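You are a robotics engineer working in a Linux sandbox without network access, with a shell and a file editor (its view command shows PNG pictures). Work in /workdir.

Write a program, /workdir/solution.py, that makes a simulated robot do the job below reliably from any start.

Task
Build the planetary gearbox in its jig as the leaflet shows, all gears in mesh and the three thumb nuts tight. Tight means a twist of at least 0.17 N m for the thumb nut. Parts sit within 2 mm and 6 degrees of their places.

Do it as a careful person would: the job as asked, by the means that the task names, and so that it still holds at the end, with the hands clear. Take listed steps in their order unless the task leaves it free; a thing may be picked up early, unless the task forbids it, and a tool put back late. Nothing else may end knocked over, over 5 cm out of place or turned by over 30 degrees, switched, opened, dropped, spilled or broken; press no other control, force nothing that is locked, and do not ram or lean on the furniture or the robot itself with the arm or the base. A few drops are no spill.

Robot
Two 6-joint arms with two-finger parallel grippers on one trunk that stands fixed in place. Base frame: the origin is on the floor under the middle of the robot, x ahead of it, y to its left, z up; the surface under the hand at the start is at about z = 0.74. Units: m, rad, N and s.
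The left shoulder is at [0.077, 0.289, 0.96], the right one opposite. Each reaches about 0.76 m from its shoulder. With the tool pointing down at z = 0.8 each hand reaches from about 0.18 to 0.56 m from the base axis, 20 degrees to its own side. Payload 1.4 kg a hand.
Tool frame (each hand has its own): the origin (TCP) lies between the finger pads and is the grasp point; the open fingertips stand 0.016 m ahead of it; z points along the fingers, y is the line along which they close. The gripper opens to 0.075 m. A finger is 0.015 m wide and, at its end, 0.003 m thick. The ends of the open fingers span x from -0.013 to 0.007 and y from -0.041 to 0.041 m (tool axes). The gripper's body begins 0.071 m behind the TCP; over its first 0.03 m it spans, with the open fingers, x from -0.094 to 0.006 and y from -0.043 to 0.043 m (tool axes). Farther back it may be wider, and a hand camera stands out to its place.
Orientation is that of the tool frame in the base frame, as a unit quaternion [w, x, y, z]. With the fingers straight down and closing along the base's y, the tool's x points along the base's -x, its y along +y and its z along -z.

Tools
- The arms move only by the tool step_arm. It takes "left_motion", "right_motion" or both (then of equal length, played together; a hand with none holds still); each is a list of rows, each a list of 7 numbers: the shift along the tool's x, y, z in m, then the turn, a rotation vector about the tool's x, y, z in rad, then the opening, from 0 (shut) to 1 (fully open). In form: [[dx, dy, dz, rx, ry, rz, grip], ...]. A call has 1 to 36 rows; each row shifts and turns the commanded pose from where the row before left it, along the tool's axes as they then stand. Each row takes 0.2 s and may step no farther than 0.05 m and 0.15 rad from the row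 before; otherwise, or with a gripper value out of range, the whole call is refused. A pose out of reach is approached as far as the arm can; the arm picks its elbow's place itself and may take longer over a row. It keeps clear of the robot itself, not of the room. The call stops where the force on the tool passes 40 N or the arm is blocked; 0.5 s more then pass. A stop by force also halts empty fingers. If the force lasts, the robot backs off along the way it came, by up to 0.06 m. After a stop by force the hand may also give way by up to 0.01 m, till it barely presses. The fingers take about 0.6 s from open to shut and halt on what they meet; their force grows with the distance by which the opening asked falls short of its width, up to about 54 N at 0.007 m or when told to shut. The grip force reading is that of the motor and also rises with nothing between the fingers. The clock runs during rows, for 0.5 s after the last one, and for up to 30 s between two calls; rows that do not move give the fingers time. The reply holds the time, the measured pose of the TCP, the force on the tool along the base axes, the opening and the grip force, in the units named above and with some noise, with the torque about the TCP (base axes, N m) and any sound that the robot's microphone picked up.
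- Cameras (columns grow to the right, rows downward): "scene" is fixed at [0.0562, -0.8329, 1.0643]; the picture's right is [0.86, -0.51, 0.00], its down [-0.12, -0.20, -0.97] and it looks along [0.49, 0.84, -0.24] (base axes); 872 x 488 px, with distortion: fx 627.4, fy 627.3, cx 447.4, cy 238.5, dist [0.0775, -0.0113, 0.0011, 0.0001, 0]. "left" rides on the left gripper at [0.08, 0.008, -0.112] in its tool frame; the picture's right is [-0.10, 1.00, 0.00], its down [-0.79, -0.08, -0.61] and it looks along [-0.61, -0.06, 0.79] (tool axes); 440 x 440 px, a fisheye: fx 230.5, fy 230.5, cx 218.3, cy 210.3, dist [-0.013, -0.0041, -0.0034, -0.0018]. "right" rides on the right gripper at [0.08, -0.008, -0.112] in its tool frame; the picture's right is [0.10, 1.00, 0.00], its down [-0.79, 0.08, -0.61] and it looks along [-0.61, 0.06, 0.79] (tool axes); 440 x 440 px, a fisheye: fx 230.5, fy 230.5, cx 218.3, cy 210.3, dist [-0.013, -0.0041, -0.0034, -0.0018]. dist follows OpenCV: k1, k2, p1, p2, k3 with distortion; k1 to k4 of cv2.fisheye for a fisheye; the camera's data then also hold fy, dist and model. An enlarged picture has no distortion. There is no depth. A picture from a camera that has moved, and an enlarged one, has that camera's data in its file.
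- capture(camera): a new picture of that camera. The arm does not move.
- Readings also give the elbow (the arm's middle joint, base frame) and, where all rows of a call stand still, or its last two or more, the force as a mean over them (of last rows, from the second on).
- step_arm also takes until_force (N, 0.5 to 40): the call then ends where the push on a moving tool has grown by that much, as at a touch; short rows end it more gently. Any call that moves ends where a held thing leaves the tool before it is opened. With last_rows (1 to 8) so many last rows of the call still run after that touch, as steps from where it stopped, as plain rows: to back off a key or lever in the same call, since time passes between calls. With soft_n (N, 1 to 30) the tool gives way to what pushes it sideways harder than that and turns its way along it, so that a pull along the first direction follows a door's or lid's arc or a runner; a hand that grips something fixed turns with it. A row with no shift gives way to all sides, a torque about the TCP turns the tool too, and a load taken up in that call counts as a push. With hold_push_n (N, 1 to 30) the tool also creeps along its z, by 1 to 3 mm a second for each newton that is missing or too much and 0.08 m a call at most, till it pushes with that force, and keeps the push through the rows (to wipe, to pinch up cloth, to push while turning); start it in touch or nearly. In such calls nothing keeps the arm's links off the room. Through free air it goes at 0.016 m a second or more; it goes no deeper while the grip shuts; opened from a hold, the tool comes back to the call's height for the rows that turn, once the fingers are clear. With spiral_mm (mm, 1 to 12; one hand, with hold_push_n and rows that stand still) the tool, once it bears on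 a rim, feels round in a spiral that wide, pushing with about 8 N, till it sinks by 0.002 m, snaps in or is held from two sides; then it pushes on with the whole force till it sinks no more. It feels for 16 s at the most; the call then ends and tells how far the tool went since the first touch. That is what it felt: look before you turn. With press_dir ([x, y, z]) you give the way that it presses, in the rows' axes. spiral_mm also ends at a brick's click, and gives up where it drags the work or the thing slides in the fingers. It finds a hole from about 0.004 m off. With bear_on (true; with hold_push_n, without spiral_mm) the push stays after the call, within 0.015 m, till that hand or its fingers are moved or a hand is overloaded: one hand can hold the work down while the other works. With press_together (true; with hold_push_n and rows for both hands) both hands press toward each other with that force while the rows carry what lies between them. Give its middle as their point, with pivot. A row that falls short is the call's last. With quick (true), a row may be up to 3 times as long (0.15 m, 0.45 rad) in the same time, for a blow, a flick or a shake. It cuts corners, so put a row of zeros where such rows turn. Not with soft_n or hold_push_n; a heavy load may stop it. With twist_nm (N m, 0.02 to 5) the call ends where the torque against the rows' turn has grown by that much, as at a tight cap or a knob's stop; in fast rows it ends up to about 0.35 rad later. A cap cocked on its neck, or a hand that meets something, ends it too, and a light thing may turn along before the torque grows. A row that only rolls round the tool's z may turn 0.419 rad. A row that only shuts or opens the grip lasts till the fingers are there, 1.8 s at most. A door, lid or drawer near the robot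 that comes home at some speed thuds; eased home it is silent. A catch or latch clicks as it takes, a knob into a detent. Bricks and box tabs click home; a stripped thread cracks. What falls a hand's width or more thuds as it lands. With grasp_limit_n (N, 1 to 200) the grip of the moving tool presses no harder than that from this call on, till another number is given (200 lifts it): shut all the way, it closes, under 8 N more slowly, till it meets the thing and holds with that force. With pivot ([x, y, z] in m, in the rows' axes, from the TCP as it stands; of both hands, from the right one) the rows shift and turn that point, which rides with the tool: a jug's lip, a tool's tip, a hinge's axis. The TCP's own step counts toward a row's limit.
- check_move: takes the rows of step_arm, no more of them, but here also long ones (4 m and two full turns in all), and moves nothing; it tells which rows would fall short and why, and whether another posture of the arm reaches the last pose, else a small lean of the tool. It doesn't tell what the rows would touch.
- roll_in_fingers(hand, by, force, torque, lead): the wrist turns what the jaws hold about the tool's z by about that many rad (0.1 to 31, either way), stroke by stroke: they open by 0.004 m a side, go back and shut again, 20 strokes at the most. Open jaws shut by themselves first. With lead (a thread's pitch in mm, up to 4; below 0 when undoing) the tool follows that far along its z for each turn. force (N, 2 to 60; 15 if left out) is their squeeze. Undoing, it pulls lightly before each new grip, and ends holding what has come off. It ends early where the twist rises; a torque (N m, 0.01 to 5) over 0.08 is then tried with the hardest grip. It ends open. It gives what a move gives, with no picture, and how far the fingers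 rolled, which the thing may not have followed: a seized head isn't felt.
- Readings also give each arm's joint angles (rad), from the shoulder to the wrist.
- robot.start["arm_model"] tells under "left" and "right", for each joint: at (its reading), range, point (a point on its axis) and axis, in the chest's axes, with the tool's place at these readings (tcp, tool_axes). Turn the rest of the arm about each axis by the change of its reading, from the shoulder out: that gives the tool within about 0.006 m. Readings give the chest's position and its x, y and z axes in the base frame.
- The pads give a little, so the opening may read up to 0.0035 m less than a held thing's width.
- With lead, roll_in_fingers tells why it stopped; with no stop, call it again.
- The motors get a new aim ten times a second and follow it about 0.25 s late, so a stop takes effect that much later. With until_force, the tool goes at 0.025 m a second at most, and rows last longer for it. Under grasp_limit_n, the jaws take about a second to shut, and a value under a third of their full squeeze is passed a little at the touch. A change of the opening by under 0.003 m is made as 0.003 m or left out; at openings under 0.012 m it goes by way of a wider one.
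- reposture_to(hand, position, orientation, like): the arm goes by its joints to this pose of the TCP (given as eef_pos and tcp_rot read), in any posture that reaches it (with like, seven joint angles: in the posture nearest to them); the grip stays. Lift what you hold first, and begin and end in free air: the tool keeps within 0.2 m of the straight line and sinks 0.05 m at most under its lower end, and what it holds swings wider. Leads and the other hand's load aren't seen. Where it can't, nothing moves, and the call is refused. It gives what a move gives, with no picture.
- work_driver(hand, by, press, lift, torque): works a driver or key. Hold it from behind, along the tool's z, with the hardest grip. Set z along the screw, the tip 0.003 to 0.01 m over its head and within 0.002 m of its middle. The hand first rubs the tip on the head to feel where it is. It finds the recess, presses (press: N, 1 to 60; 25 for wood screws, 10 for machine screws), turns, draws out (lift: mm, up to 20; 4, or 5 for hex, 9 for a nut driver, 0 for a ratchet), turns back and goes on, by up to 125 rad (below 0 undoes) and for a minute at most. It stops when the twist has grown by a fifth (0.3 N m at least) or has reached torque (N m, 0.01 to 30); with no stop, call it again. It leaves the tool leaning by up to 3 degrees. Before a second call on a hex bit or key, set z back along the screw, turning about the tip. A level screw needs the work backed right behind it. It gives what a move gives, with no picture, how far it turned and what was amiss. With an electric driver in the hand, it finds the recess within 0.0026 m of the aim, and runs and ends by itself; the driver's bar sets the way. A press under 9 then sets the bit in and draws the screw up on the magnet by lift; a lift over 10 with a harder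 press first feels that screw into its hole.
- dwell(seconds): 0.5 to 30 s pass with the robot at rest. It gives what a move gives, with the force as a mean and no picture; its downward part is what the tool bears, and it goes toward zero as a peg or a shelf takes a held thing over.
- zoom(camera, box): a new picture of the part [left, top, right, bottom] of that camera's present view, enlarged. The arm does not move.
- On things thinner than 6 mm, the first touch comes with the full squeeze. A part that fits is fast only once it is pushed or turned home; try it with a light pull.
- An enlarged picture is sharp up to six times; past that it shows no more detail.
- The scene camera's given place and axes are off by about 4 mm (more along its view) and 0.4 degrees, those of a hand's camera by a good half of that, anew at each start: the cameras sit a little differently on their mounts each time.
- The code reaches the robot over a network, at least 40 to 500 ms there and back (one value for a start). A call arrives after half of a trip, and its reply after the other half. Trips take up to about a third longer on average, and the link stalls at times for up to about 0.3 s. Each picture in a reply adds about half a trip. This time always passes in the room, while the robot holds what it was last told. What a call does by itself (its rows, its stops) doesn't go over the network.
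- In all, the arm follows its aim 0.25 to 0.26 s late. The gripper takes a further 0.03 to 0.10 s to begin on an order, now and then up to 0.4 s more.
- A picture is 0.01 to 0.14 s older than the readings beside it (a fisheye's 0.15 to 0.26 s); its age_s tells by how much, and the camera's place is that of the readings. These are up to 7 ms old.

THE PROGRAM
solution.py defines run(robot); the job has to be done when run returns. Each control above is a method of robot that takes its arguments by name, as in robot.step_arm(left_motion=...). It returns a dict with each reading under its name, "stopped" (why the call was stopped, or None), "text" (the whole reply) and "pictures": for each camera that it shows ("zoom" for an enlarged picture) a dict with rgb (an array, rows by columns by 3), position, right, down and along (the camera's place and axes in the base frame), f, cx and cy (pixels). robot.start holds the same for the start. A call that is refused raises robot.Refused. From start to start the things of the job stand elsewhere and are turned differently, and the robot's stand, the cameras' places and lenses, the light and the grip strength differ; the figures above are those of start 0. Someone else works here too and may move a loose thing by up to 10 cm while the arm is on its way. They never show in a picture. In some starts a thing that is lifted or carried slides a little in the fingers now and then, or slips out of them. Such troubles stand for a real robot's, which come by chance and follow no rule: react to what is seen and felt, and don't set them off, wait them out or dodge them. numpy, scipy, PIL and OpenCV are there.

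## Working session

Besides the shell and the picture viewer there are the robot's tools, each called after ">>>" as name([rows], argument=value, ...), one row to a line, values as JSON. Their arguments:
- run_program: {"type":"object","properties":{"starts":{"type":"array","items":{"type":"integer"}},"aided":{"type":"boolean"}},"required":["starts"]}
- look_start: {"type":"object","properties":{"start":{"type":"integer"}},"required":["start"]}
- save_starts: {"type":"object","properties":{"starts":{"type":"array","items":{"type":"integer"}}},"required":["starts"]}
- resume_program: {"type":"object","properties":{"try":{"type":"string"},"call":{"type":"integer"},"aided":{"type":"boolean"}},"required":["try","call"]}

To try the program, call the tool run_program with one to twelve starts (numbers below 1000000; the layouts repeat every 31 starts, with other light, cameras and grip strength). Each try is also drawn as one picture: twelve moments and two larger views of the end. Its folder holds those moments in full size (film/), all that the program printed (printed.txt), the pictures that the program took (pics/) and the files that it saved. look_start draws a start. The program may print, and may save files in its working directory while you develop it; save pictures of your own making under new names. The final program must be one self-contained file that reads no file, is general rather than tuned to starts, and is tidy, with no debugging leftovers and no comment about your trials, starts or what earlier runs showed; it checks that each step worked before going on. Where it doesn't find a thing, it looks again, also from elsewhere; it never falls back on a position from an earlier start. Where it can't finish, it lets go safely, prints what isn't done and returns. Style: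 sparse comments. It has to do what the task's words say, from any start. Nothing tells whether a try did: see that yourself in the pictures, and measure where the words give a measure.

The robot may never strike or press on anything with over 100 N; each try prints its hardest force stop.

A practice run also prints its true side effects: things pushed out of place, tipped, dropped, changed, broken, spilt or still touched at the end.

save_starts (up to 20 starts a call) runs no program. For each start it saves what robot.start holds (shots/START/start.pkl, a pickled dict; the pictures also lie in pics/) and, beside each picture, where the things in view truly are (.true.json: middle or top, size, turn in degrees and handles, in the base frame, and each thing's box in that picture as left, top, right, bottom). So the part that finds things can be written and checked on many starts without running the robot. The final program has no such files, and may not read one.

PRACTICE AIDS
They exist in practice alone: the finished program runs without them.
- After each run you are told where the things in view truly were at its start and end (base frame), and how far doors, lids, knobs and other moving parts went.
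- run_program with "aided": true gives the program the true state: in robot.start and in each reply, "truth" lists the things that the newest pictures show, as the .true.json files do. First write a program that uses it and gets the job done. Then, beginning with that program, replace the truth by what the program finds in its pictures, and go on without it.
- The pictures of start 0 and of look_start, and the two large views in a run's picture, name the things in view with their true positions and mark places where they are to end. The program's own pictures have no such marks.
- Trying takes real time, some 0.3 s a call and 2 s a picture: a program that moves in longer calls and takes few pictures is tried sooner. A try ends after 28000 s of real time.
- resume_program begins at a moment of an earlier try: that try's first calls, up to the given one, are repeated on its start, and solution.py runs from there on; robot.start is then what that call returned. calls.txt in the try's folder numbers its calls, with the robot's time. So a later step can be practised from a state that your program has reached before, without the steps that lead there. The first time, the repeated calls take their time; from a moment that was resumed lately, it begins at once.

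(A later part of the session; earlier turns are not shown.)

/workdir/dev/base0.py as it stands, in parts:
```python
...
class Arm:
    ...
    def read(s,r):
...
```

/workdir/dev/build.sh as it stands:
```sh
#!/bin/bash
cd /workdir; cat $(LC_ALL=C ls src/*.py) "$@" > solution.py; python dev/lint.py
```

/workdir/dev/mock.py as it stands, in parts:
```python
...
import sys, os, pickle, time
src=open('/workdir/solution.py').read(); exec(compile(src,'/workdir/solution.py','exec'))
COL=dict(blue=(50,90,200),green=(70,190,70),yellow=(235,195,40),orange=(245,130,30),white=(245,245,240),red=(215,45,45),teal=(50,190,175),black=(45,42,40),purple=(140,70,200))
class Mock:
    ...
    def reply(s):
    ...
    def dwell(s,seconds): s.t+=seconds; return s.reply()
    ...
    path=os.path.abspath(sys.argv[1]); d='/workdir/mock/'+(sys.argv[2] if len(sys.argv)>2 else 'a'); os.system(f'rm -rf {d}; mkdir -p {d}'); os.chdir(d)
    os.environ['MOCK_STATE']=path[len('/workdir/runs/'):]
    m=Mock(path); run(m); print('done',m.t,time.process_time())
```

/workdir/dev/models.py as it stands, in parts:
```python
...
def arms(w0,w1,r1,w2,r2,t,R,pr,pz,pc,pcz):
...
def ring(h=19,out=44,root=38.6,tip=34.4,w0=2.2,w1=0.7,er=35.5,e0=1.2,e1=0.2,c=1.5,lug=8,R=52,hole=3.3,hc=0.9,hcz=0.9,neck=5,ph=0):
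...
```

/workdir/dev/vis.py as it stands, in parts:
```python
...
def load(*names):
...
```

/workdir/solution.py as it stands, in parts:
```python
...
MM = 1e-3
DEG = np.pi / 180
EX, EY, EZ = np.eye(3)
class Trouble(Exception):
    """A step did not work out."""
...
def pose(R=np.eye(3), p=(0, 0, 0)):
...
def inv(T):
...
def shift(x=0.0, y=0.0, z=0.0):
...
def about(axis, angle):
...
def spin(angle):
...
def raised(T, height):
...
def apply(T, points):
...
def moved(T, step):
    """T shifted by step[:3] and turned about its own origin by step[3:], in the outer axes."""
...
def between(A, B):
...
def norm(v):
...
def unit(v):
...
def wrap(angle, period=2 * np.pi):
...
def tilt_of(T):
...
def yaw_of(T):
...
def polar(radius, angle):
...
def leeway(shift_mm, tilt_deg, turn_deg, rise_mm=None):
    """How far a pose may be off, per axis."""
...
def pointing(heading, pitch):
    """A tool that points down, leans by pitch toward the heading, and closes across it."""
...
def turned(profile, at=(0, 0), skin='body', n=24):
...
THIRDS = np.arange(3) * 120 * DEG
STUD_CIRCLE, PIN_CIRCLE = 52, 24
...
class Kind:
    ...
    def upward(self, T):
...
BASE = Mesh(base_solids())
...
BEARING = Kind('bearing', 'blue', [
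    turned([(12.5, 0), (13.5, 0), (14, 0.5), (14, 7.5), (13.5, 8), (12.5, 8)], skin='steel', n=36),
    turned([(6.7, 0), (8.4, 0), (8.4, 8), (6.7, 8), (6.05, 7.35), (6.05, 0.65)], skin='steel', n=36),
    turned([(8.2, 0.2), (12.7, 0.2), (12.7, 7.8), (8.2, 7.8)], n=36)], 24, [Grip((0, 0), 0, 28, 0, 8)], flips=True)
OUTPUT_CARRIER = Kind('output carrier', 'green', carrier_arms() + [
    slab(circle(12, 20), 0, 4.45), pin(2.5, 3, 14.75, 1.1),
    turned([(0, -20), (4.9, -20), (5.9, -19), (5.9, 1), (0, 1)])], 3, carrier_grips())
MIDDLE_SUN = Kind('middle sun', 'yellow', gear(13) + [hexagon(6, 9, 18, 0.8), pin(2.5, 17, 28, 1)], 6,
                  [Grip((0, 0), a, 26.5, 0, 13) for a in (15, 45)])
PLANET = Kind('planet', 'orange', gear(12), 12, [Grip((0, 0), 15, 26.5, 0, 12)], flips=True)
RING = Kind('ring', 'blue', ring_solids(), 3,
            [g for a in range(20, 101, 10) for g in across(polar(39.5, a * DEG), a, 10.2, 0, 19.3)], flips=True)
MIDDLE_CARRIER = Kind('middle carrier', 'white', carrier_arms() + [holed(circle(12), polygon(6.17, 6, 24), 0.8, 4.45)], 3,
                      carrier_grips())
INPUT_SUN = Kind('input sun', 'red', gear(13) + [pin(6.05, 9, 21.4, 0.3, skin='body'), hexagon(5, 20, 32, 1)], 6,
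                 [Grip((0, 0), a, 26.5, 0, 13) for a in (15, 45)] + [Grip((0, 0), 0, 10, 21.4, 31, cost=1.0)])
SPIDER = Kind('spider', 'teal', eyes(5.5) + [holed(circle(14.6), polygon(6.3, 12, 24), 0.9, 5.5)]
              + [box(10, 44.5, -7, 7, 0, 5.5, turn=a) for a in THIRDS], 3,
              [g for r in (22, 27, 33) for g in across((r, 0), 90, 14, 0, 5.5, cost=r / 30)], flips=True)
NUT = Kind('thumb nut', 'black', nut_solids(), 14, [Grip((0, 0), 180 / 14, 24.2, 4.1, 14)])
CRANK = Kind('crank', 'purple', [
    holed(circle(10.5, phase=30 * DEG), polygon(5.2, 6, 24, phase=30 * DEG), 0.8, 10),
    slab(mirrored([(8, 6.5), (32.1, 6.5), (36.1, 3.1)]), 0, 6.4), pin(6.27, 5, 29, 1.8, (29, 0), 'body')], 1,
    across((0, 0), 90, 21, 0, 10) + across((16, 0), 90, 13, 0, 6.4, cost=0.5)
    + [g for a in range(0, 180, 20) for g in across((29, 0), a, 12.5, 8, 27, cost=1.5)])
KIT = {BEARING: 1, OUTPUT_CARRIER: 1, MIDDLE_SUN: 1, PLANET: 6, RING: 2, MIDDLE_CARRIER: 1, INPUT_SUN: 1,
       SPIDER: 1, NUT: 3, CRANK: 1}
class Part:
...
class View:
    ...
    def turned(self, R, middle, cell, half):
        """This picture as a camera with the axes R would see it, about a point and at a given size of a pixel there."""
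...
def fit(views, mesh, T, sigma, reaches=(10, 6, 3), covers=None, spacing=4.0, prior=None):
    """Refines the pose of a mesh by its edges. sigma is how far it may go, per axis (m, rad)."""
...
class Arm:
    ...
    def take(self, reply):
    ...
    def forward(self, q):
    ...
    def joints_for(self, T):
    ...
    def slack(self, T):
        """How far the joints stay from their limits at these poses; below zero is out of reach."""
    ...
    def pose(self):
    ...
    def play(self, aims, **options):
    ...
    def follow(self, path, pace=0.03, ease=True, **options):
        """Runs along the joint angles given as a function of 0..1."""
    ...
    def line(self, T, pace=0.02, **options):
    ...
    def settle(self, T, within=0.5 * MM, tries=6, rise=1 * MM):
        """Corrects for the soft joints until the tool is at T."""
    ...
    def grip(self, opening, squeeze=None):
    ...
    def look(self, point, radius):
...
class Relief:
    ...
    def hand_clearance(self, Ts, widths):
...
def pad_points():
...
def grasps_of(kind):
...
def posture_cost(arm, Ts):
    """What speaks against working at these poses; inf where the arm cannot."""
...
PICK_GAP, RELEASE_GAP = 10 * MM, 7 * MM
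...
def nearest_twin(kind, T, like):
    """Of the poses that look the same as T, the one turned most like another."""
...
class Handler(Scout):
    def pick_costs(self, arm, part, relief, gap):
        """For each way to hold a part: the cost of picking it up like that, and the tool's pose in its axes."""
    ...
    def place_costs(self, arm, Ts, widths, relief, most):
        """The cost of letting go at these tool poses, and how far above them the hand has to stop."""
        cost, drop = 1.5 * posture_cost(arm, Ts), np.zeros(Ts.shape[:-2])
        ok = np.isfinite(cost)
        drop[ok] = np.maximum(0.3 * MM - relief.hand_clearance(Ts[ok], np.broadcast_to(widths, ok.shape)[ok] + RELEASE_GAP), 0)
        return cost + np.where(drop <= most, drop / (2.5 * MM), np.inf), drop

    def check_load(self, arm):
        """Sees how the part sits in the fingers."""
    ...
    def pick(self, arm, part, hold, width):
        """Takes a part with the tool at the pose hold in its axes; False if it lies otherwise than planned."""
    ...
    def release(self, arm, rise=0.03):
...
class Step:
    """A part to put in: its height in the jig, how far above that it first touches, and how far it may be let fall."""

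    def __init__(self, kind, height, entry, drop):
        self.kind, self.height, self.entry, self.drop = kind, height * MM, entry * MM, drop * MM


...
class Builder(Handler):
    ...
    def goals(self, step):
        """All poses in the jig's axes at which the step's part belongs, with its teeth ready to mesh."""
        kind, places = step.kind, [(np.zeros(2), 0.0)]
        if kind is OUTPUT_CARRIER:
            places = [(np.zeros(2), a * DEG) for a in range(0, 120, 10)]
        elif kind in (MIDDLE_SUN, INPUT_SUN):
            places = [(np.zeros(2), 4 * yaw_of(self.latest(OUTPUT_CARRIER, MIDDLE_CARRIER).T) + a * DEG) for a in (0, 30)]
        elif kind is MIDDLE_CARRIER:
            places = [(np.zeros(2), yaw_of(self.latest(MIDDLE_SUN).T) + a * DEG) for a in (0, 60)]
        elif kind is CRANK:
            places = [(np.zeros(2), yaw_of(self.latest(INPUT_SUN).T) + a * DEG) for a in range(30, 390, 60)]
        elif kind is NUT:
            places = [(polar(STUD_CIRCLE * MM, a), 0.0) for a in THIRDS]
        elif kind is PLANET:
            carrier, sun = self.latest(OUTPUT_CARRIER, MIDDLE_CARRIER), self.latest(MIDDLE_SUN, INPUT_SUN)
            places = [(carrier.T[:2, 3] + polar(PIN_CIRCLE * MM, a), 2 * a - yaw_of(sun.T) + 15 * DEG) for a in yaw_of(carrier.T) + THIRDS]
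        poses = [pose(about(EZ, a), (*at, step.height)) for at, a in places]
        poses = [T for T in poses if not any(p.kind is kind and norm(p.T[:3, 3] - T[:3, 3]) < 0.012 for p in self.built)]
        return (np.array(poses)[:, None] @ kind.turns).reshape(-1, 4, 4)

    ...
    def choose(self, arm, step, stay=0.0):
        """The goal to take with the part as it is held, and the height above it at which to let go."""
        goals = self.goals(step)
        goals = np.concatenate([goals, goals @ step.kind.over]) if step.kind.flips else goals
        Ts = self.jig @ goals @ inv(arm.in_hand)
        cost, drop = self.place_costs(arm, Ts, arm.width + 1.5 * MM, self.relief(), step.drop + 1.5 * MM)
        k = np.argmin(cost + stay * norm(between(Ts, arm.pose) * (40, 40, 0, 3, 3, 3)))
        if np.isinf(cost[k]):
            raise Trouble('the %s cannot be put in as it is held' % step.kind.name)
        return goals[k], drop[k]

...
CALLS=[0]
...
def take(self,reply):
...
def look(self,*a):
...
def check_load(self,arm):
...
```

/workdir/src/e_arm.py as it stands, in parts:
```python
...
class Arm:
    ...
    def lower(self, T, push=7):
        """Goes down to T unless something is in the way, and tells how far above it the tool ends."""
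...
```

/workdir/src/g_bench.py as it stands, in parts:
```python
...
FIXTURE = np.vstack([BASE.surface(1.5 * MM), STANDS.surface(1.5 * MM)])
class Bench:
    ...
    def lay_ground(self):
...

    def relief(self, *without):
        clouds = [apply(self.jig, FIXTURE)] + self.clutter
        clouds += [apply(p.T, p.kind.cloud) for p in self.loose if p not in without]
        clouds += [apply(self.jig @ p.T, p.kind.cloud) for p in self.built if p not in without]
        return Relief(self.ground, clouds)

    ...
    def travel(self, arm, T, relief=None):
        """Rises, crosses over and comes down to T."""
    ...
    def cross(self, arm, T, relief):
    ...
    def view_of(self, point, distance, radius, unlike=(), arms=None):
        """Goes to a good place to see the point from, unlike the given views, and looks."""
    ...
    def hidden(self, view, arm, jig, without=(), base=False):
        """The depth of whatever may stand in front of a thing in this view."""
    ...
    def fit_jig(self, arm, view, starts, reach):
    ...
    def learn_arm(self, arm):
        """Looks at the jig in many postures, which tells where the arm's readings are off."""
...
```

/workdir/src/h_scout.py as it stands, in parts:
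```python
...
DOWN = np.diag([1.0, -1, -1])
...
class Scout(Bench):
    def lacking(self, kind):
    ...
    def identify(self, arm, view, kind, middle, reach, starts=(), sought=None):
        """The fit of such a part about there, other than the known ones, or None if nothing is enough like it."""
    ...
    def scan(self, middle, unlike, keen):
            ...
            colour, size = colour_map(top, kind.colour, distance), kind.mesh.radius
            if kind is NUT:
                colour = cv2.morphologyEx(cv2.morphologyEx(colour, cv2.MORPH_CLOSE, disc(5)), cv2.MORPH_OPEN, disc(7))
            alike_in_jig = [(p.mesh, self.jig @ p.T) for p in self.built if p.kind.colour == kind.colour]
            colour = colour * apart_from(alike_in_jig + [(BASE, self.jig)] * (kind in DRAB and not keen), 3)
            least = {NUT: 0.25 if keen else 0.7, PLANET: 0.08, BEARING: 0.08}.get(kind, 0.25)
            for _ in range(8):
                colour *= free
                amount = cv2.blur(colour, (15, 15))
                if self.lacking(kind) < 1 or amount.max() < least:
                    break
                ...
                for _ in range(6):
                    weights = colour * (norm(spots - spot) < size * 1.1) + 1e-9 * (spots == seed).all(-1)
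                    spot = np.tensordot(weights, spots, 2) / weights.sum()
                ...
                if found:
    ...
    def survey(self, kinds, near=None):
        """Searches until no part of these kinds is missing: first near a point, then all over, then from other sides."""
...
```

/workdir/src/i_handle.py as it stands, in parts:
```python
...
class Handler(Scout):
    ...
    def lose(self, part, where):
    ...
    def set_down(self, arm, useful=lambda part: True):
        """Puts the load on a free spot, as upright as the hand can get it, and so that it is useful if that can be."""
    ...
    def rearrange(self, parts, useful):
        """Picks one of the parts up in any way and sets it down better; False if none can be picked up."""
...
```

```bash
cd /workdir && python - <<'E'
p='src/h_scout.py'; s=open(p).read()
s=s.replace(" + 1e-9 * (spots == seed).all(-1)","").replace("amount = cv2.blur(colour, (15, 15))\n","amount = cv2.blur(colour, (15, 15)) * (colour > 0)\n")
open(p,'w').write(s)
E
cat > src/j_build.py <<'E'


# ---------------------------------------------------------------- putting parts in

class Step:
    """A part to put in: its height in the jig, how far above that it first touches, and how far it may be let fall."""

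    def __init__(self, kind, height, entry, drop):
        self.kind, self.height, self.entry, self.drop = kind, height * MM, entry * MM, drop * MM


STEPS = ([Step(BEARING, -6, 6, 3.5), Step(OUTPUT_CARRIER, 2, 20, 8), Step(MIDDLE_SUN, 6.45, 10.3, 4)]
         + [Step(PLANET, 6.45, 13, 6.5)] * 3
         + [Step(RING, 0, 54, 11), Step(MIDDLE_CARRIER, 19.45, 15, 1), Step(INPUT_SUN, 23.9, 10.6, 4)]
         + [Step(PLANET, 23.9, 13, 6.5)] * 3
         + [Step(RING, 19.3, 34.7, 8.5), Step(SPIDER, 38.6, 17.3, 4)]
         + [Step(NUT, 50.7, 3.3, 0)] * 3
         + [Step(CRANK, 45.3, 10.6, 3)])
CARRIERS, SUNS = (OUTPUT_CARRIER, MIDDLE_CARRIER), (MIDDLE_SUN, INPUT_SUN)
TOOTH = 30 * DEG


class Builder(Handler):
    def latest(self, kinds):
        return [p for p in self.built if p.kind in kinds][-1]

    def stage(self):
        """The topmost carrier, and its sun and planets so far, as three lists."""
        firsts = [k for k, p in enumerate(self.built) if p.kind in CARRIERS]
        parts = self.built[firsts[-1]:] if firsts else []
        return [[p for p in parts if p.kind in kinds] for kinds in (CARRIERS, SUNS, [PLANET])]

    def goals(self, step):
        """All poses in the jig's axes at which the step's part belongs, with its teeth ready to mesh."""
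        kind, places = step.kind, [(np.zeros(2), 0.0)]
        if kind is OUTPUT_CARRIER:
            places = [(np.zeros(2), a * DEG) for a in range(0, 120, 10)]
        elif kind in SUNS:
            places = [(np.zeros(2), 4 * yaw_of(self.latest(CARRIERS).T) + a) for a in (0, TOOTH)]
        elif kind is MIDDLE_CARRIER:
            places = [(np.zeros(2), yaw_of(self.latest(SUNS).T) + a * DEG) for a in (0, 60)]
        elif kind is CRANK:
            places = [(np.zeros(2), yaw_of(self.latest(SUNS).T) + a * DEG) for a in range(30, 390, 60)]
        elif kind is NUT:
            places = [(polar(STUD_CIRCLE * MM, a), 0.0) for a in THIRDS]
        elif kind is PLANET:
            carrier, sun = self.latest(CARRIERS), self.latest(SUNS)
            places = [(carrier.T[:2, 3] + polar(PIN_CIRCLE * MM, a), 2 * a - yaw_of(sun.T) + TOOTH / 2)
                      for a in yaw_of(carrier.T) + THIRDS]
        poses = [pose(about(EZ, a), (*at, step.height)) for at, a in places]
        poses = [T for T in poses if not any(p.kind is kind and norm(p.T[:3, 3] - T[:3, 3]) < 0.012 for p in self.built)]
        return (np.array(poses)[:, None] @ kind.turns).reshape(-1, 4, 4)

    def place_costs(self, arm, Ts, widths, relief, most):
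        """The cost of letting go at these tool poses, and how far above them the hand has to stop."""
        cost, drop = 1.5 * posture_cost(arm, Ts), np.zeros(Ts.shape[:-2])
        ok = np.isfinite(cost)
        drop[ok] = np.maximum(0.3 * MM - relief.hand_clearance(Ts[ok], np.broadcast_to(widths, ok.shape)[ok] + RELEASE_GAP), 0)
        return cost + np.where(drop <= most, drop / (2.5 * MM), np.inf), drop

    def planner(self, step):
        """A function that gives the best arm and grasp to take a part straight to the step's place, with the cost."""
        grasps, relief = grasps_of(step.kind), self.relief()
        Ts = (self.jig @ self.goals(step))[:, None] @ grasps.T
        placing = [self.place_costs(arm, Ts, grasps.width, relief, step.drop)[0].min(0) for arm in self.arms]

        def plan(part):
            options, around = [], relief if part in self.loose else self.relief(extra=[part])
            for arm, cost in zip(self.arms, placing):
                picking, holds = self.pick_costs(arm, part, around)
                cost = np.where(grasps.lifts_off, picking + cost, np.inf)
                k = np.argmin(cost)
                options.append((cost[k], arm, part, holds[k], grasps.width[k]))
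            return min(options, key=lambda o: o[0])

        return plan

    def choose(self, arm, step, stay=0.0):
        """The goal to take with the part as it is held, and the height above it at which to let go."""
        goals = self.goals(step)
        goals = np.concatenate([goals, goals @ step.kind.over]) if step.kind.flips else goals
        Ts = self.jig @ goals @ inv(arm.in_hand)
        cost, drop = self.place_costs(arm, Ts, arm.width + 1.5 * MM, self.relief(), step.drop + 1.5 * MM)
        k = np.argmin(cost + stay * norm(between(Ts, arm.pose) * (40, 40, 0, 3, 3, 3)))
        if np.isinf(cost[k]):
            raise Trouble('the %s cannot be put in as it is held' % step.kind.name)
        return goals[k], drop[k]

    # seeing how things stand in the jig

    def observe(self, arm):
        """Sees where the jig is from the arm's present posture."""
        found = self.fit_jig(arm, arm.look(apply(self.jig, EZ * 0.012), 0.085), [self.jig], 18)
        if found.score > 0.4:
            self.jig = found.T

    def refit(self, arm, view, part, turns):
        """Corrects a built part's pose, and tells how far it has turned."""
        cover, before = self.hidden(view, arm, self.jig, [part], base=True), part.T
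        best = max((fit([view], part.mesh, self.jig @ part.T @ spin(a * DEG), leeway(1, 0.5, 10, 1), (10, 6, 3), [cover]) for a in turns),
                   key=lambda f: f.score)
        if best.score > 0.38 and best.count > 30:
            part.T = inv(self.jig) @ best.T
        return wrap(yaw_of(part.T) - yaw_of(before))

    def review(self, arm):
        """Sees where the jig is and how the parts of the top stage are turned."""
        self.observe(arm)
        carrier, sun, planets = self.stage()
        if not carrier:
            return
        view = arm.look(apply(self.jig @ carrier[0].T, EZ * 0.013), 0.043)
        for part in sun:
            turn = self.refit(arm, view, part, range(-20, 31, 10))
            for planet in planets:
                planet.T = planet.T @ spin(-turn)
        if self.built[-1].kind in (SPIDER, NUT):
            return
        cover = self.hidden(view, arm, self.jig, carrier + planets, base=True)

        def turned_by(angle):
            return [spin(angle) @ p.T @ spin(angle * (p.kind is PLANET)) for p in carrier + planets]

        def score(angle):
            fits = [fit([view], p.mesh, self.jig @ T, leeway(1, 0.3, 3), (6, 3), [cover]) for p, T in zip(carrier + planets, turned_by(angle))]
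            return np.mean([f.score for f in fits[-3:]])

        if score(0) < 0.35:
            for part, T in zip(carrier + planets, turned_by(max(np.arange(-60, 60, 5) * DEG, key=score))):
                part.T = T
        for part in planets:
            self.refit(arm, view, part, (-8, 0, 8))
        if planets:
            slip = [wrap(np.arctan2(*p.T[1::-1, 3]) - yaw_of(carrier[0].T), THIRDS[1]) for p in planets]
            carrier[0].T = carrier[0].T @ spin(np.mean(slip))
        self.refit(arm, view, carrier[0], (0,) if planets else (-6, 0, 6))

    def confirm(self, arm, step, part, goal):
        """Sees whether a part that was let go of sits in its place."""
        kind, views = part.kind, []
        for _ in range(3):
            middle = apply(self.jig @ goal, kind.mesh.middle)
            if views:
                arm, _ = self.view_of(middle, 0.17 + kind.mesh.radius, 0.06, views)
            self.observe(arm)
            views.append(arm.look(apply(self.jig @ goal, kind.mesh.middle), kind.mesh.radius * 1.25 + 0.008))
            starts = [raised(self.jig @ goal, h * MM) for h in (0, 3.5, 7, 12)]
            found = self.identify(arm, views[-1], kind, middle, kind.mesh.radius * 0.4 + 0.004, starts)
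            if found:
                T = nearest_twin(kind, inv(self.jig) @ found.T, goal)
                off = between(goal, T)
                if norm(off[:2]) < (0.006 if kind is PLANET else 0.0028) and abs(off[2]) < 0.0028 and norm(off[3:5]) < 5 * DEG:
                    part.T = pose(about(EZ, yaw_of(T)), (*(T if kind is PLANET else goal)[:2, 3], step.height))
                    self.built.append(part)
                    return True
                if len(views) > 1:
                    self.loose.append(Part(kind, found.T))
                    return False
        self.lose(part, middle)

    # the moves

    def wiggle(self, arm, part_at, radius):
        """Presses lightly and feels round for the way in."""
        phase = np.arange(1, 17) * np.pi / 4
        size = np.interp(np.arange(1, 17), (0, 2, 13, 16), (0, 1, 1, 0))
        swing = size * np.sin(phase * 0.8) * (1.2 if arm.load.mesh.radius > 0.05 else 8) * DEG
        steps = np.c_[polar(size * radius, phase), np.full(16, -3 * MM), np.zeros((16, 2)), swing]
        arm.play(arm.forward(arm.joints_for(moved(part_at, steps) @ inv(arm.in_hand))))

    def seat(self, arm, target):
        """Brings the load down to a pose; False if it will not go."""
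        T, radius, before = target @ inv(arm.in_hand), 0.0, np.inf
        for _ in range(6):
            height = arm.lower(T)
            if height < 1.6 * MM or arm.width < 3 * MM:
                return arm.width > 3 * MM
            radius = radius + 1.5 * MM if height > before - 1.5 * MM else 2 * MM
            if radius > 4 * MM:
                break
            self.wiggle(arm, raised(target, height), radius)
            before = height
        return False

    def insert(self, arm, step):
        part = arm.load
        goal, drop = self.choose(arm, step)

        def tool(height):
            return raised(self.jig @ goal @ inv(arm.in_hand), height)

        self.travel(arm, tool(step.entry + 0.008))
        for _ in range(5):
            self.check_load(arm)
            self.review(arm)
            goal, drop = self.choose(arm, step, 1.0)
            if norm(between(tool(step.entry + 0.008), arm.pose) / leeway(12, 8, 12)) > 1:
                self.travel(arm, tool(step.entry + 0.008))
                continue
            arm.line(tool(step.entry + 0.003), 0.006)
            arm.settle(tool(step.entry + 0.003), 0.7 * MM, 2.5 * MM)
            if self.seat(arm, raised(self.jig @ goal, drop)):
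                self.release(arm)
                return self.confirm(arm, step, part, step.kind.upward(goal))
            arm.line(tool(step.entry + 0.010), 0.01)
        raise Trouble('the %s does not go in' % part.kind.name)

    def mesh_error(self):
        """How far the top planets are turned from where the ring's teeth want them."""
        planets = self.stage()[2]
        middle = np.mean([p.T[:2, 3] for p in planets], 0)
        errors = [yaw_of(p.T) + 2 * np.arctan2(*(p.T[:2, 3] - middle)[::-1]) - TOOTH / 2 for p in planets]
        return np.angle(np.exp(12j * np.array(errors)).sum()) / 12

    def time_gears(self):
        """Turns the sun until the planets are ready for the ring."""
        for _ in range(6):
            arm, _ = self.view_of(apply(self.jig, EZ * 0.025), 0.2, 0.06)
            self.review(arm)
            error = self.mesh_error()
            if abs(error) < 6 * DEG:
                return
            sun = self.latest(SUNS)
            T = self.jig @ sun.T @ shift(z=0.025) @ pose(pointing(np.arange(0, 360, 30)[:, None] * DEG, np.arange(0, 50, 7) * DEG)) @ shift(z=-0.011)
            T = T.reshape(-1, 4, 4)
            costs = [posture_cost(a, T) + posture_cost(a, moved(T, np.r_[np.zeros(5), error])) for a in self.arms]
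            which, k = np.unravel_index(np.argmin(costs), np.shape(costs))
            arm, centre = self.arms[which], pose(p=(self.jig @ sun.T)[:3, 3])
            arm.opening = 0.03
            self.travel(arm, raised(T[k], 0.015))
            arm.line(T[k], 0.006)
            arm.settle(T[k], 1 * MM, 2 * MM)
            arm.grip(0, 12)
            arm.line(centre @ spin(error) @ inv(centre) @ T[k], turn=0.04)
            arm.grip(0.03, wait=False)
            arm.line(raised(arm.goal, 0.03))

    def attempt(self, step):
        """One try at a step, from whatever state the last one left; True once the part is in."""
        kind = step.kind
        for arm in self.arms:
            if arm.load:
                self.set_down(arm, lambda part: part.kind is not kind or np.isfinite(self.planner(step)(part)[0]))
        if self.mislaid:
            (lost, where), self.mislaid = self.mislaid, None
            self.survey([lost], where)
        if not any(p.kind is kind for p in self.loose):
            self.survey([kind])
        parts = [p for p in self.loose if p.kind is kind]
        if not parts:
            return False
        if kind is RING:
            self.time_gears()
        plan = self.planner(step)
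        cost, arm, *how = min(map(plan, parts), key=lambda o: o[0])
        if cost < 14:
            return self.pick(arm, *how) and self.insert(arm, step)
        if not self.rearrange(parts, lambda part: plan(part)[0] < 14):
            if np.isfinite(cost):
                return self.pick(arm, *how) and self.insert(arm, step)
            self.lose(parts[0], parts[0].middle)
        return False

    def put_in(self, step):
        reason = 'it is not to be found'
        for _ in range(12):
            try:
                if self.attempt(step):
                    return
            except Trouble as trouble:
                reason = str(trouble)
        raise Trouble(reason)
E
cat > src/k_nuts.py <<'E'


# ---------------------------------------------------------------- the thumb nuts

NUT_SEAT, THREAD = 44.1 * MM, 1 * MM / (2 * np.pi)
NUT_OPEN = 0.037


def nut_hold(pitch):
    """The tool's pose in a nut's axes with the pads on its knob."""
    R = pointing(0, pitch)
    touch = pad_points() @ R.T
    touch += (0, 0, 4.5 * MM - touch[:, 2].min())
    return pose(R, (-touch[touch[:, 2] < 14 * MM, 0].mean(), 0, touch[0, 2] - (pad_points() @ R.T)[0, 2]))


class Fitter(Builder):
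    def stroke_plan(self, nut):
        """The arm and grasp that turn a nut farthest at a time, and the first and last heading of a stroke."""
        relief, options = self.relief(nut), []
        seated = pose(p=apply(self.jig, np.r_[nut.T[:2, 3], NUT_SEAT]))
        for arm, pitch in itertools.product(self.arms, np.arange(7, 57, 7) * DEG):
            headings = np.arctan2(*(seated[:3, 3] - arm.shoulder)[1::-1]) + np.arange(-80, 81, 4) * DEG
            Ts = seated @ spin(headings) @ nut_hold(pitch)
            ok = np.minimum(arm.slack(Ts), arm.slack(raised(Ts, 0.04)) + 0.08) > 0.12
            if ok.any():
                ok[ok] = relief.hand_clearance(Ts[ok], NUT_OPEN + 4 * MM) > 1 * MM
            for low, high in np.flatnonzero(np.diff(np.r_[0, ok, 0])).reshape(-1, 2):
                first, last = headings[high - 1], headings[low]
                options.append((first - last - 1.2 * pitch + 0.2 * (arm is self.busy), arm, nut_hold(pitch), first, last))
        if not options:
            raise Trouble('a thumb nut is out of reach')
        return max(options, key=lambda o: o[0])[1:]

    def nut_height(self, arm, nut):
        """Sees how high the nut stands on its stud."""
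        self.observe(arm)
        view = arm.look(apply(self.jig, nut.middle), 0.022)
        cover = self.hidden(view, arm, self.jig, [nut], base=True)
        starts = [raised(self.jig @ nut.T, h * MM) @ spin(a * DEG) for h in (1.5, -1.5) for a in (0, 9, 17)]
        best = match(view, NUT, starts, cover)[0]
        T = inv(self.jig) @ best.T
        if best.score > 0.4 and norm((T - nut.T)[:2, 3]) < 0.004:
            nut.T[2, 3] = T[2, 3]
        return best

    def screw(self, nut):
        arm, hold, first, last = self.stroke_plan(nut)

        def tool(heading, rise=0.0):
            return raised(pose(p=apply(self.jig, nut.T[:3, 3])), rise) @ spin(heading) @ hold

        def arc(start, end, rise=0.0, **options):
            arm.follow(lambda s: arm.joints_for(tool(start + (end - start) * s, rise)), **options)

        def stroke(squeeze, **options):
            arm.grip(0, squeeze)
            arc(first, last, -2.5 * MM, ease=False, **options)

        def go_back(end):
            arm.grip(NUT_OPEN, wait=False)
            arc(heading_now(), end, wait=False)
            arm.play([arm.aim])

        def heading_now():
            return (first + last) / 2 + wrap(yaw_of(arm.goal @ inv(hold)) - (first + last) / 2)

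        def spin_down(cycles):
            phase = np.arange(1, 8 * cycles + 1) * np.pi / 4
            size = np.interp(np.arange(1, len(phase) + 1), (0, 1, len(phase) - 1, len(phase)), (0, 1, 1, 0))
            offsets = np.c_[7 * MM * np.cos(phase) * size, 5 * MM * np.clip(1.5 * np.sin(phase), -1, 1) * size, 0 * phase]
            arm.opening = 0.0275
            arm.play(arm.forward(arm.joints_for(pose(p=offsets @ about(EZ, middle).T) @ tool(middle))))
            arm.grip(NUT_OPEN)

        def twist():
            lever = arm.pose[:3, 3] - apply(self.jig, nut.T[:3, 3])
            return (arm.torque + np.cross(lever, arm.force))[2]

        middle = (first + last) / 2
        say('SCREW', arm.name, 'pitch %.0f' % (np.arccos(-hold[2, 2]) / DEG), 'range', first / DEG, last / DEG, apply(self.jig, nut.T[:3, 3]) * 1e3)
        arm.opening = NUT_OPEN
        self.travel(arm, tool(middle, 0.018))
        self.nut_height(arm, nut)
        arm.line(tool(middle), 0.008)
        arm.settle(tool(middle), 1 * MM, 1.5 * MM)
        for _ in range(VARIANT['strokes']):
            go_back(first)
            stroke(15)
            say('stroke', mm6(between(tool(last), arm.pose)), arm.force, 'twist %.3f' % twist())
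        go_back(middle)
        self.nut_height(arm, nut)
        still = 0
        for _ in range(10):
            before = nut.T[2, 3]
            arm.settle(tool(middle), 1 * MM, 1.5 * MM, 2)
            spin_down(4)
            self.nut_height(arm, nut)
            still = still + 1 if nut.T[2, 3] > before - 0.35 * MM else 0
            if still > 1:
                break
        for _ in range(12):
            go_back(first)
            stroke(10, twist_nm=0.14, turn=0.1)
            say('stroke', mm6(between(tool(heading_now()), arm.pose)), 'heading', heading_now() / DEG, arm.force, 'twist %.3f' % twist())
            if arm.stopped:
                break
        go_back(first)
        self.nut_height(arm, nut)
        arm.settle(tool(first), 1 * MM, 1.5 * MM, 2)
        arm.grip(0, VARIANT['squeeze'])
        for k in range(1, 25):
            heading = first - 2.5 * DEG * k
            arm.line(tool(heading), ease=False)
            say('final %d' % k, mm6(between(tool(heading), arm.pose)), arm.force, 'Mz %.3f' % arm.torque[2], 'twist %.3f' % twist(), 'w %.1f' % (arm.width * 1e3))
            if twist() > VARIANT['limits'][sum(p.kind is NUT for p in self.built) - 1] or heading < last:
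                break
        arm.line(tool(heading + 4 * DEG), ease=False, wait=False)
        arm.grip(NUT_OPEN, wait=False)
        arm.line(raised(arm.goal, 0.03), 0.012)
        self.nut_height(arm, nut)
E
python - <<'E'
p='/workdir/src/g_bench.py'; s=open(p).read()
s=s.replace('''    def relief(self, *without):
        clouds = [apply(self.jig, FIXTURE)] + self.clutter
        clouds += [apply(p.T, p.kind.cloud) for p in self.loose if p not in without]
        clouds += [apply(self.jig @ p.T, p.kind.cloud) for p in self.built if p not in without]
''','''    def relief(self, without=None, extra=()):
        clouds = [apply(self.jig, FIXTURE)] + self.clutter
        clouds += [apply(p.T, p.kind.cloud) for p in [*self.loose, *extra]]
        clouds += [apply(self.jig @ p.T, p.kind.cloud) for p in self.built if p is not without]
''')
open(p,'w').write(s)
E
cat > dev/hook.py <<'E'

# ---- development hooks
import pickle, time, os, sys, functools, traceback
NOW=[0.0]; LOG=[]; TRUTH=[]; CALLS=[0]; T0=time.time()
START=int(os.environ.get('MOCK_START') or os.getcwd().split('start')[-1])
def fmt(x):
    if isinstance(x,np.ndarray): return '['+' '.join('%.1f'%v for v in x.ravel())+']'
    if isinstance(x,(float,np.floating)): return '%.2f'%x
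    return str(x)
def say(*a):
    with open('trace.txt','a') as f: print('[%6.1f #%d r%d]'%(NOW[0],CALLS[0],time.time()-T0),*[fmt(x) for x in a],file=f)
np.set_printoptions(suppress=True,linewidth=200)
def wrap_(cls,name):
    def deco(f):
        orig=getattr(cls,name)
        setattr(cls,name,lambda *a,**k: f(orig,*a,**k))
    return deco
@wrap_(Arm,'take')
def _(o,self,reply):
    o(self,reply); NOW[0]=reply['time']
    LOG.append((NOW[0],self.name,self.read,getattr(self,'aim',None),self.force,self.torque,self.width,self.joints))
    if reply['stopped']: say('STOP',reply['stopped'][:130])
    extra=[l[:200] for l in reply['text'].split('\n') if l and l!=reply['stopped'] and not l.startswith(('time','left_','right_','chest','left joints allow','right joints allow'))]
    if extra: say('TEXT',extra)
def slim(v): return {k:x for k,x in v.__dict__.items() if k not in('soft','hand','colours')}
def mm6(d): return np.r_[d[:3]*1e3,d[3:]/DEG]
class Spy:
    def __init__(s,r): s.r=r; s.start=r.start; s.Refused=r.Refused; TRUTH[:]=r.start.get('truth',[])
    def __getattr__(s,n):
        f=getattr(s.r,n)
        def g(**k):
            r=f(**k); CALLS[0]+=1
            if r.get('truth'): TRUTH[:]=r['truth']
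            return r
        return g
NV=[0]; LASTVIEW=[None]
def keep(tag,view,bodies=(),**extra):
    os.makedirs('v',exist_ok=True); NV[0]+=1; name='v/%03d_%s'%(NV[0],tag.replace(' ','_'))
    d=slim(view); d['rgb']=cv2.imencode('.png',view.rgb,[cv2.IMWRITE_PNG_COMPRESSION,1])[1]
    names={id(k.mesh):k.name for k in KIT}; names[id(BASE)]='base'
    pickle.dump(dict(d,bodies=[(names[id(m)],T) for m,T in bodies],time=NOW[0],**extra),open(name+'.pkl','wb'))
    return NV[0]
@wrap_(Arm,'look')
def _(o,self,*a):
    v=o(self,*a); v.arm=self.name; v.width=self.width; LASTVIEW[0]=v; return v
MATCHED=[None]; _match=match
def match(*a):
    MATCHED[0]=_match(*a); return MATCHED[0]
def stack(b): return [(p.kind.name,p.T) for p in b.built]
@wrap_(Scout,'identify')
def _(o,self,arm,view,kind,*a,**k):
    r=o(self,arm,view,kind,*a,**k); b=r or MATCHED[0][0]
    n=keep('id '+kind.name,view,[(kind.mesh,b.T)],ok=bool(r),jig=self.jig,built=stack(self))
    say('identify v%d'%n,kind.name,'OK' if r else 'no','edge',b.score,'col',b.colour,'n %d'%b.count,'tilt %.0f'%(tilt_of(b.T)/DEG),apply(inv(self.jig),apply(b.T,kind.mesh.middle))*1e3,'low %.1f'%(apply(b.T,kind.mesh.points)[:,2].min()*1e3))
    return r
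@wrap_(Scout,'scan')
def _(o,self,middle,*a):
    v=o(self,middle,*a); n=keep('scan',v,[(p.mesh,p.T) for p in self.loose],jig=self.jig); say('scan v%d'%n,apply(inv(self.jig),middle)*1e3); return v
KINDS={k.name:k for k in KIT}
def checkpoint(b,tag):
    P=lambda L:[(p.kind.name,p.T) for p in L]
    pickle.dump(dict(jig=b.jig,loose=P(b.loose),built=P(b.built),clutter=b.clutter,arms=[(a.errors,a.seat,a.given_mount,a.lens) for a in b.arms],
        more=[(a.aim,a.opening,None,a.load and a.load.kind.name,a.in_hand) for a in b.arms],calls=CALLS[0],start=dict(b.robot.start),nv=NV[0]),open('state_%s.pkl'%tag,'wb'))
    say('CHECKPOINT',tag,CALLS[0])
def restore(robot,path,cls):
    S=pickle.load(open('/workdir/runs/'+os.environ.get('MOCK_STATE',path),'rb')); robot.start=S['start']; CALLS[0]=S['calls']
    b=cls(robot); b.jig=S['jig']; b.lay_ground(); b.clutter=S['clutter']
    b.loose=[Part(KINDS[n],T) for n,T in S['loose']]; b.built=[Part(KINDS[n],T) for n,T in S.get('built',[])]
    r=robot.dwell(seconds=0.5)
    for k,a in enumerate(b.arms):
        a.errors,a.seat,a.given_mount,a.lens=S['arms'][k]; a.take(r); a.aim=a.read; a.opening=a.width
        if 'more' in S:
            a.aim,a.opening,_,n,a.in_hand=S['more'][k]; a.load=n and Part(KINDS[n],np.eye(4))
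    return b
@wrap_(Handler,'check_load')
def _(o,self,arm):
    before=arm.in_hand; r=o(self,arm); best=MATCHED[0][0]
    n=keep('held '+arm.load.kind.name,LASTVIEW[0],[(arm.load.mesh,best.T)],jig=self.jig,built=stack(self))
    say('held v%d'%n,arm.load.kind.name,'edge',best.score,'width %.1f'%(arm.width*1e3),'change',mm6(between(before,arm.in_hand)))
    return r
@wrap_(Bench,'fit_jig')
def _(o,self,arm,view,*a):
    f=o(self,arm,view,*a); n=keep('jig',view,[(BASE,f.T)]+[(p.mesh,f.T@p.T) for p in self.built])
    say('jig v%d'%n,'edge',f.score,'n %d'%f.count,'change',mm6(between(self.jig,f.T))); return f
@wrap_(Builder,'review')
def _(o,self,arm):
    o(self,arm); S=sum(self.stage(),[])
    if S:
        n=keep('review',LASTVIEW[0],[(p.mesh,self.jig@p.T) for p in self.built],jig=self.jig)
        say('review v%d'%n,*['%s %s'%(p.kind.name[:8],fmt(np.r_[p.T[:3,3]*1e3,yaw_of(p.T)/DEG])) for p in S])
@wrap_(Builder,'mesh_error')
def _(o,self):
    e=o(self); say('mesh error',e/DEG); return e
@wrap_(Handler,'pick')
def _(o,self,arm,part,hold,width):
    T=part.T@hold; say('PICK',part.kind.name,arm.name,'lean %.0f'%(np.arccos(-T[2,2])/DEG),'in part %.0f'%(np.arccos(-abs(hold[2,2]) if part.kind.flips and hold[2,3]<0 else -hold[2,2])/DEG),'tilt %.0f'%(tilt_of(part.T)/DEG),'w',width*1e3,'slack',arm.slack(T))
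    r=o(self,arm,part,hold,width)
    say(' picked' if r else ' NOT PICKED','width %.1f'%(arm.width*1e3),mm6(between(part.T@hold,arm.pose)),arm.force); return r
@wrap_(Arm,'lower')
def _(o,self,T,*a):
    s=mm6(between(T,self.pose)); h=o(self,T,*a); say(' lower',s,'->',mm6(between(T,self.pose)),'F',self.force); return h
@wrap_(Builder,'wiggle')
def _(o,self,arm,P,r):
    o(self,arm,P,r); say(' WIGGLE',r*1e3,mm6(between(P@inv(arm.in_hand),arm.pose)),'F',arm.force)
@wrap_(Builder,'choose')
def _(o,self,arm,step,*a):
    g,d=o(self,arm,step,*a); T=self.jig@g@inv(arm.in_hand)
    say(' goal',np.r_[g[:3,3]*1e3,yaw_of(step.kind.upward(g))/DEG],'drop',d*1e3,'lean %.0f'%(np.arccos(-T[2,2])/DEG),'slack',arm.slack(T)); return g,d
@wrap_(Builder,'confirm')
def _(o,self,arm,step,part,goal):
    r=o(self,arm,step,part,goal); T=nearest_twin(part.kind,inv(self.jig)@MATCHED[0][0].T,goal)
    say('PLACED' if r else 'MISPLACED',part.kind.name,mm6(between(goal,T)),'sight',inv(self.jig)[:3,:3]@unit(MATCHED[0][0].T[:3,3]-LASTVIEW[0].T[:3,3])*10); return r
@wrap_(Handler,'set_down')
def _(o,self,arm,*a):
    say('SET DOWN',arm.load.kind.name); return o(self,arm,*a)
@wrap_(Handler,'release')
def _(o,self,arm):
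    say(' release tilt %.0f'%(tilt_of(arm.load.kind.upward(arm.pose@arm.in_hand))/DEG),'lean %.0f'%(np.arccos(-arm.pose[2,2])/DEG)); return o(self,arm)
@wrap_(Builder,'attempt')
def _(o,self,step):
    try: return o(self,step)
    except Trouble as e: say('TROUBLE',e); raise
@wrap_(Fitter,'nut_height')
def _(o,self,arm,nut):
    b=o(self,arm,nut); n=keep('nut',LASTVIEW[0],[(NUT.mesh,b.T)],jig=self.jig); T=inv(self.jig)@b.T
    say('NUT v%d'%n,b.score,'z %.2f'%(T[2,3]*1e3),(T-nut.T)[:2,3]*1e3,'tilt %.1f'%(tilt_of(T)/DEG),'yaw %.1f'%(wrap(yaw_of(T),2*np.pi/14)/DEG)); return b
def guarded(f,robot):
    try: f(Spy(robot))
    except Exception:
        say('CRASH',traceback.format_exc()); print(traceback.format_exc()[-600:])
    pickle.dump(LOG,open('log.pkl','wb')); say('END cpu',time.process_time())
E
cat > dev/exp8.py <<'E'
VARIANT=dict(strokes=[0,1,3][START%3],squeeze=[30,50][START//3%2],limits=[0.3,0.5,1.5])
SHORT=(19,23,17,25,15,26)
def main(robot):
    if 'MOCK_STATE' in os.environ: b=restore(robot,'',Fitter)
    else:
        b=Fitter(robot); b.lay_ground()
        for arm in b.arms: b.learn_arm(arm)
        say('calibrated'); b.survey(KIT); say('lacking',[(k.name,b.lacking(k)) for k in KIT if b.lacking(k)])
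        checkpoint(b,'s')
    if START in SHORT: b.time_gears=lambda: None
    for i,step in enumerate(STEPS):
        if (step.kind not in (RING,SPIDER,NUT)) if START in SHORT else step.kind is NUT: continue
        say('=== STEP',i,step.kind.name); b.put_in(step); checkpoint(b,str(i))
        if step.kind is NUT: b.screw(b.built[-1]); checkpoint(b,'%dt'%i)
        if time.time()-T0>3600: break
def run(robot): guarded(main,robot)
E
sed -i "s|os.environ\['MOCK_STATE'\]=path|os.environ['MOCK_STATE']=path|; s|^src=open('/workdir/solution.py').read()|os.environ.setdefault('MOCK_START',os.path.dirname(sys.argv[1]).split('start')[-1]); src=open('/workdir/solution.py').read()|" dev/mock.py
dev/build.sh dev/hook.py dev/exp8.py; (OMP_NUM_THREADS=1 python dev/mock.py runs/012_start19/state.pkl a 2>&1 | tail -15) & (OMP_NUM_THREADS=1 python dev/mock.py runs/012_start24/state.pkl b 2>&1 | tail -15); wait; grep -v "jig v\|final\|identify" mock/a/trace.txt | cut -c1-200 | head -70
```

```text
done 684.2000000000144 28.481354762
done 381.1999999999897 60.807653506
[   0.5 #96 r0] === STEP 6 ring
[   0.5 #96 r0] PICK ring left lean 35 in part 35 tilt 0 w 10.20 slack 1.23
[   6.4 #100 r1]  lower [0.0 0.0 17.0 -0.0 -0.0 -0.0] -> [-0.0 -0.0 -0.0 0.0 0.0 -0.0] F [0.0 0.0 0.0]
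[   7.1 #101 r1]  picked width 9.7 [-0.0 -0.0 -0.0 0.0 0.0 -0.0] [0.0 0.0 0.0]
[   7.1 #101 r1]  goal [0.0 0.0 0.0 -120.0] drop 0.00 lean 35 slack 0.70
[  11.8 #103 r2] held v2 ring edge 0.51 width 9.7 change [-0.1 -0.0 0.0 0.0 -0.0 0.0]
[  11.8 #104 r2]  goal [0.0 0.0 0.0 -120.0] drop 0.00 lean 35 slack 0.70
[  16.4 #106 r2]  lower [-0.0 0.0 57.0 -0.0 -0.0 -0.0] -> [-0.0 0.0 -0.0 -0.0 0.0 -0.0] F [0.0 0.0 0.0]
[  16.4 #106 r2]  release tilt 0 lean 35
[  18.5 #109 r3] PLACED ring [-0.0 0.0 -0.1 0.0 -0.1 0.0] sight [6.4 -5.1 -5.7]
[  18.5 #109 r3] CHECKPOINT 6 109
[  18.5 #109 r3] === STEP 12 ring
[  18.5 #109 r3] PICK ring left lean 35 in part 35 tilt 0 w 10.20 slack 0.95
[  23.6 #113 r4]  lower [0.0 -0.0 17.0 0.0 0.0 0.0] -> [0.0 0.0 -0.0 0.0 -0.0 0.0] F [0.0 0.0 0.0]
[  24.3 #114 r4]  picked width 9.7 [0.0 0.0 -0.0 0.0 -0.0 0.0] [0.0 0.0 0.0]
[  24.3 #114 r4]  goal [0.0 0.0 19.3 0.0] drop 0.00 lean 35 slack 0.66
[  28.0 #116 r4] held v7 ring edge 0.47 width 9.7 change [-0.1 -0.1 0.2 0.0 0.0 0.0]
[  28.0 #117 r5]  goal [0.0 0.0 19.3 0.0] drop 0.00 lean 35 slack 0.66
[  31.8 #119 r5]  lower [-0.0 -0.0 37.7 0.0 -0.0 -0.0] -> [0.0 0.0 0.0 -0.0 -0.0 -0.0] F [0.0 0.0 0.0]
[  31.8 #119 r5]  release tilt 0 lean 35
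[  33.9 #122 r6] PLACED ring [-0.1 0.1 -0.0 0.1 0.0 0.0] sight [7.2 -3.9 -5.7]
[  33.9 #122 r6] CHECKPOINT 12 122
[  33.9 #122 r6] === STEP 13 spider
[  33.9 #122 r6] PICK spider right lean 21 in part 21 tilt 0 w 14.00 slack 0.71
[  44.9 #127 r7]  lower [0.0 -0.0 17.0 -0.0 0.0 -0.0] -> [0.0 -0.0 0.0 0.0 0.0 -0.0] F [0.0 0.0 0.0]
[  45.6 #128 r7]  picked width 13.0 [0.0 -0.0 0.0 0.0 0.0 -0.0] [0.0 0.0 0.0]
[  45.6 #128 r7]  goal [0.0 0.0 38.6 120.0] drop 0.00 lean 21 slack 0.78
[  51.9 #130 r7] held v12 spider edge 0.77 width 13.0 change [-0.0 -0.0 -0.0 0.0 -0.0 0.0]
[  51.9 #131 r7]  goal [0.0 0.0 38.6 120.0] drop 0.00 lean 21 slack 0.78
[  55.1 #133 r7]  lower [0.0 0.0 20.3 0.0 -0.0 -0.0] -> [0.0 -0.0 -0.0 0.0 -0.0 -0.0] F [0.0 0.0 0.0]
[  55.1 #133 r7]  release tilt 0 lean 21
[  57.2 #136 r8] PLACED spider [-0.1 -0.3 0.1 -0.1 0.1 0.0] sight [3.4 6.8 -6.5]
[  57.2 #136 r8] CHECKPOINT 13 136
[  57.2 #136 r8] === STEP 14 thumb nut
[  57.2 #136 r8] PICK thumb nut right lean 13 in part 14 tilt 3 w 24.20 slack 1.01
[  63.9 #140 r9]  lower [0.0 -0.0 17.0 0.0 -0.0 -0.0] -> [0.0 -0.0 0.0 0.0 0.0 -0.0] F [0.0 0.0 0.0]
[  64.6 #141 r9]  picked width 23.2 [0.0 -0.0 0.0 0.0 0.0 -0.0] [0.0 0.0 0.0]
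[  64.6 #141 r9]  goal [-26.0 -45.0 50.7 -128.6] drop 0.00 lean 14 slack 0.66
[  69.3 #143 r9] held v17 thumb nut edge 0.68 width 23.2 change [0.0 -0.0 -0.1 0.0 0.1 -0.0]
[  69.3 #144 r9]  goal [-26.0 -45.0 50.7 -128.6] drop 0.00 lean 14 slack 0.67
[  71.9 #146 r9]  lower [0.0 0.0 6.3 -0.0 0.0 -0.0] -> [0.0 0.0 -0.0 -0.0 0.0 -0.0] F [0.0 0.0 0.0]
[  71.9 #146 r9]  release tilt 0 lean 14
[  74.0 #149 r10] PLACED thumb nut [0.1 0.0 0.0 -0.0 -0.0 -0.0] sight [5.2 3.1 -8.0]
[  74.0 #149 r11] CHECKPOINT 14 149
[  74.0 #149 r11] SCREW right pitch 7 range 101.71 -58.29 [503.4 -123.5 828.6]
[  75.9 #152 r11] NUT v22 0.73 z 50.65 [0.1 0.1] tilt 0.0 yaw -0.0
[  86.9 #156 r11] stroke [0.0 0.0 -2.5 -0.0 0.0 -0.0] [0.0 0.0 0.0] twist 0.000
[  90.2 #159 r12] NUT v24 0.72 z 48.20 [0.1 -0.0] tilt 0.1 yaw -5.8
[  98.9 #164 r12] NUT v26 0.72 z 48.20 [0.2 0.1] tilt 0.1 yaw -5.8
[ 106.9 #168 r13] NUT v28 0.72 z 48.19 [0.2 0.0] tilt 0.1 yaw -5.8
[ 117.6 #171 r13] stroke [-0.0 -0.0 -2.5 0.0 -0.0 0.0] heading -58.29 [0.0 0.0 0.0] twist 0.000
[ 130.1 #174 r13] stroke [-0.0 -0.0 -2.5 0.0 -0.0 0.0] heading -58.29 [0.0 0.0 0.0] twist 0.000
[ 142.6 #177 r13] stroke [-0.0 -0.0 -2.5 0.0 0.0 0.0] heading -58.29 [0.0 0.0 0.0] twist 0.000
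[ 155.1 #180 r13] stroke [-0.0 -0.0 -2.5 0.0 0.0 0.0] heading -58.29 [0.0 0.0 0.0] twist 0.000
[ 167.6 #183 r13] stroke [-0.0 -0.0 -2.5 0.0 0.0 0.0] heading -58.29 [0.0 0.0 0.0] twist 0.000
[ 180.1 #186 r13] stroke [-0.0 -0.0 -2.5 0.0 -0.0 0.0] heading -58.29 [0.0 0.0 0.0] twist 0.000
[ 192.6 #189 r13] stroke [-0.0 -0.0 -2.5 0.0 0.0 0.0] heading -58.29 [0.0 0.0 0.0] twist 0.000
[ 205.1 #192 r13] stroke [-0.0 -0.0 -2.5 0.0 0.0 0.0] heading -58.29 [0.0 0.0 0.0] twist 0.000
[ 217.6 #195 r13] stroke [-0.0 -0.0 -2.5 0.0 0.0 0.0] heading -58.29 [0.0 0.0 0.0] twist 0.000
[ 230.1 #198 r13] stroke [-0.0 -0.0 -2.5 0.0 0.0 0.0] heading -58.29 [0.0 0.0 0.0] twist 0.000
[ 242.6 #201 r13] stroke [-0.0 -0.0 -2.5 0.0 0.0 0.0] heading -58.29 [0.0 0.0 0.0] twist 0.000
[ 255.1 #204 r13] stroke [-0.0 -0.0 -2.5 0.0 0.0 -0.0] heading -58.29 [0.0 0.0 0.0] twist 0.000
[ 260.6 #207 r14] NUT v30 0.15 z 45.40 [-0.2 1.7] tilt 2.4 yaw -3.8
[ 280.6 #235 r15] NUT v32 0.16 z 51.80 [-1.1 -3.4] tilt 9.7 yaw -6.9
[ 280.6 #235 r15] CHECKPOINT 14t 235
[ 280.6 #235 r15] === STEP 15 thumb nut
[ 280.6 #235 r15] PICK thumb nut right lean 21 in part 21 tilt 0 w 24.20 slack 0.92
[ 287.1 #239 r16]  lower [-0.0 -0.0 17.0 0.0 0.0 -0.0] -> [-0.0 -0.0 -0.0 0.0 0.0 -0.0] F [0.0 0.0 0.0]
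[ 287.8 #240 r16]  picked width 23.2 [-0.0 -0.0 -0.0 0.0 0.0 -0.0] [0.0 0.0 0.0]
[ 287.8 #240 r16]  goal [-26.0 45.0 50.7 0.0] drop 0.00 lean 21 slack 0.73Traceback (most recent call last):
  File "/workdir/dev/lint.py", line 12, in <module>
    exec(compile(src,'solution.py','exec'),{})
    ~~~~^^^^^^^^^^^^^^^^^^^^^^^^^^^^^^^^^^^^^^
  File "solution.py", line 1843, in <module>
    START=int(os.environ.get('MOCK_START') or os.getcwd().split('start')[-1])
ValueError: invalid literal for int() with base 10: '/workdir'
```

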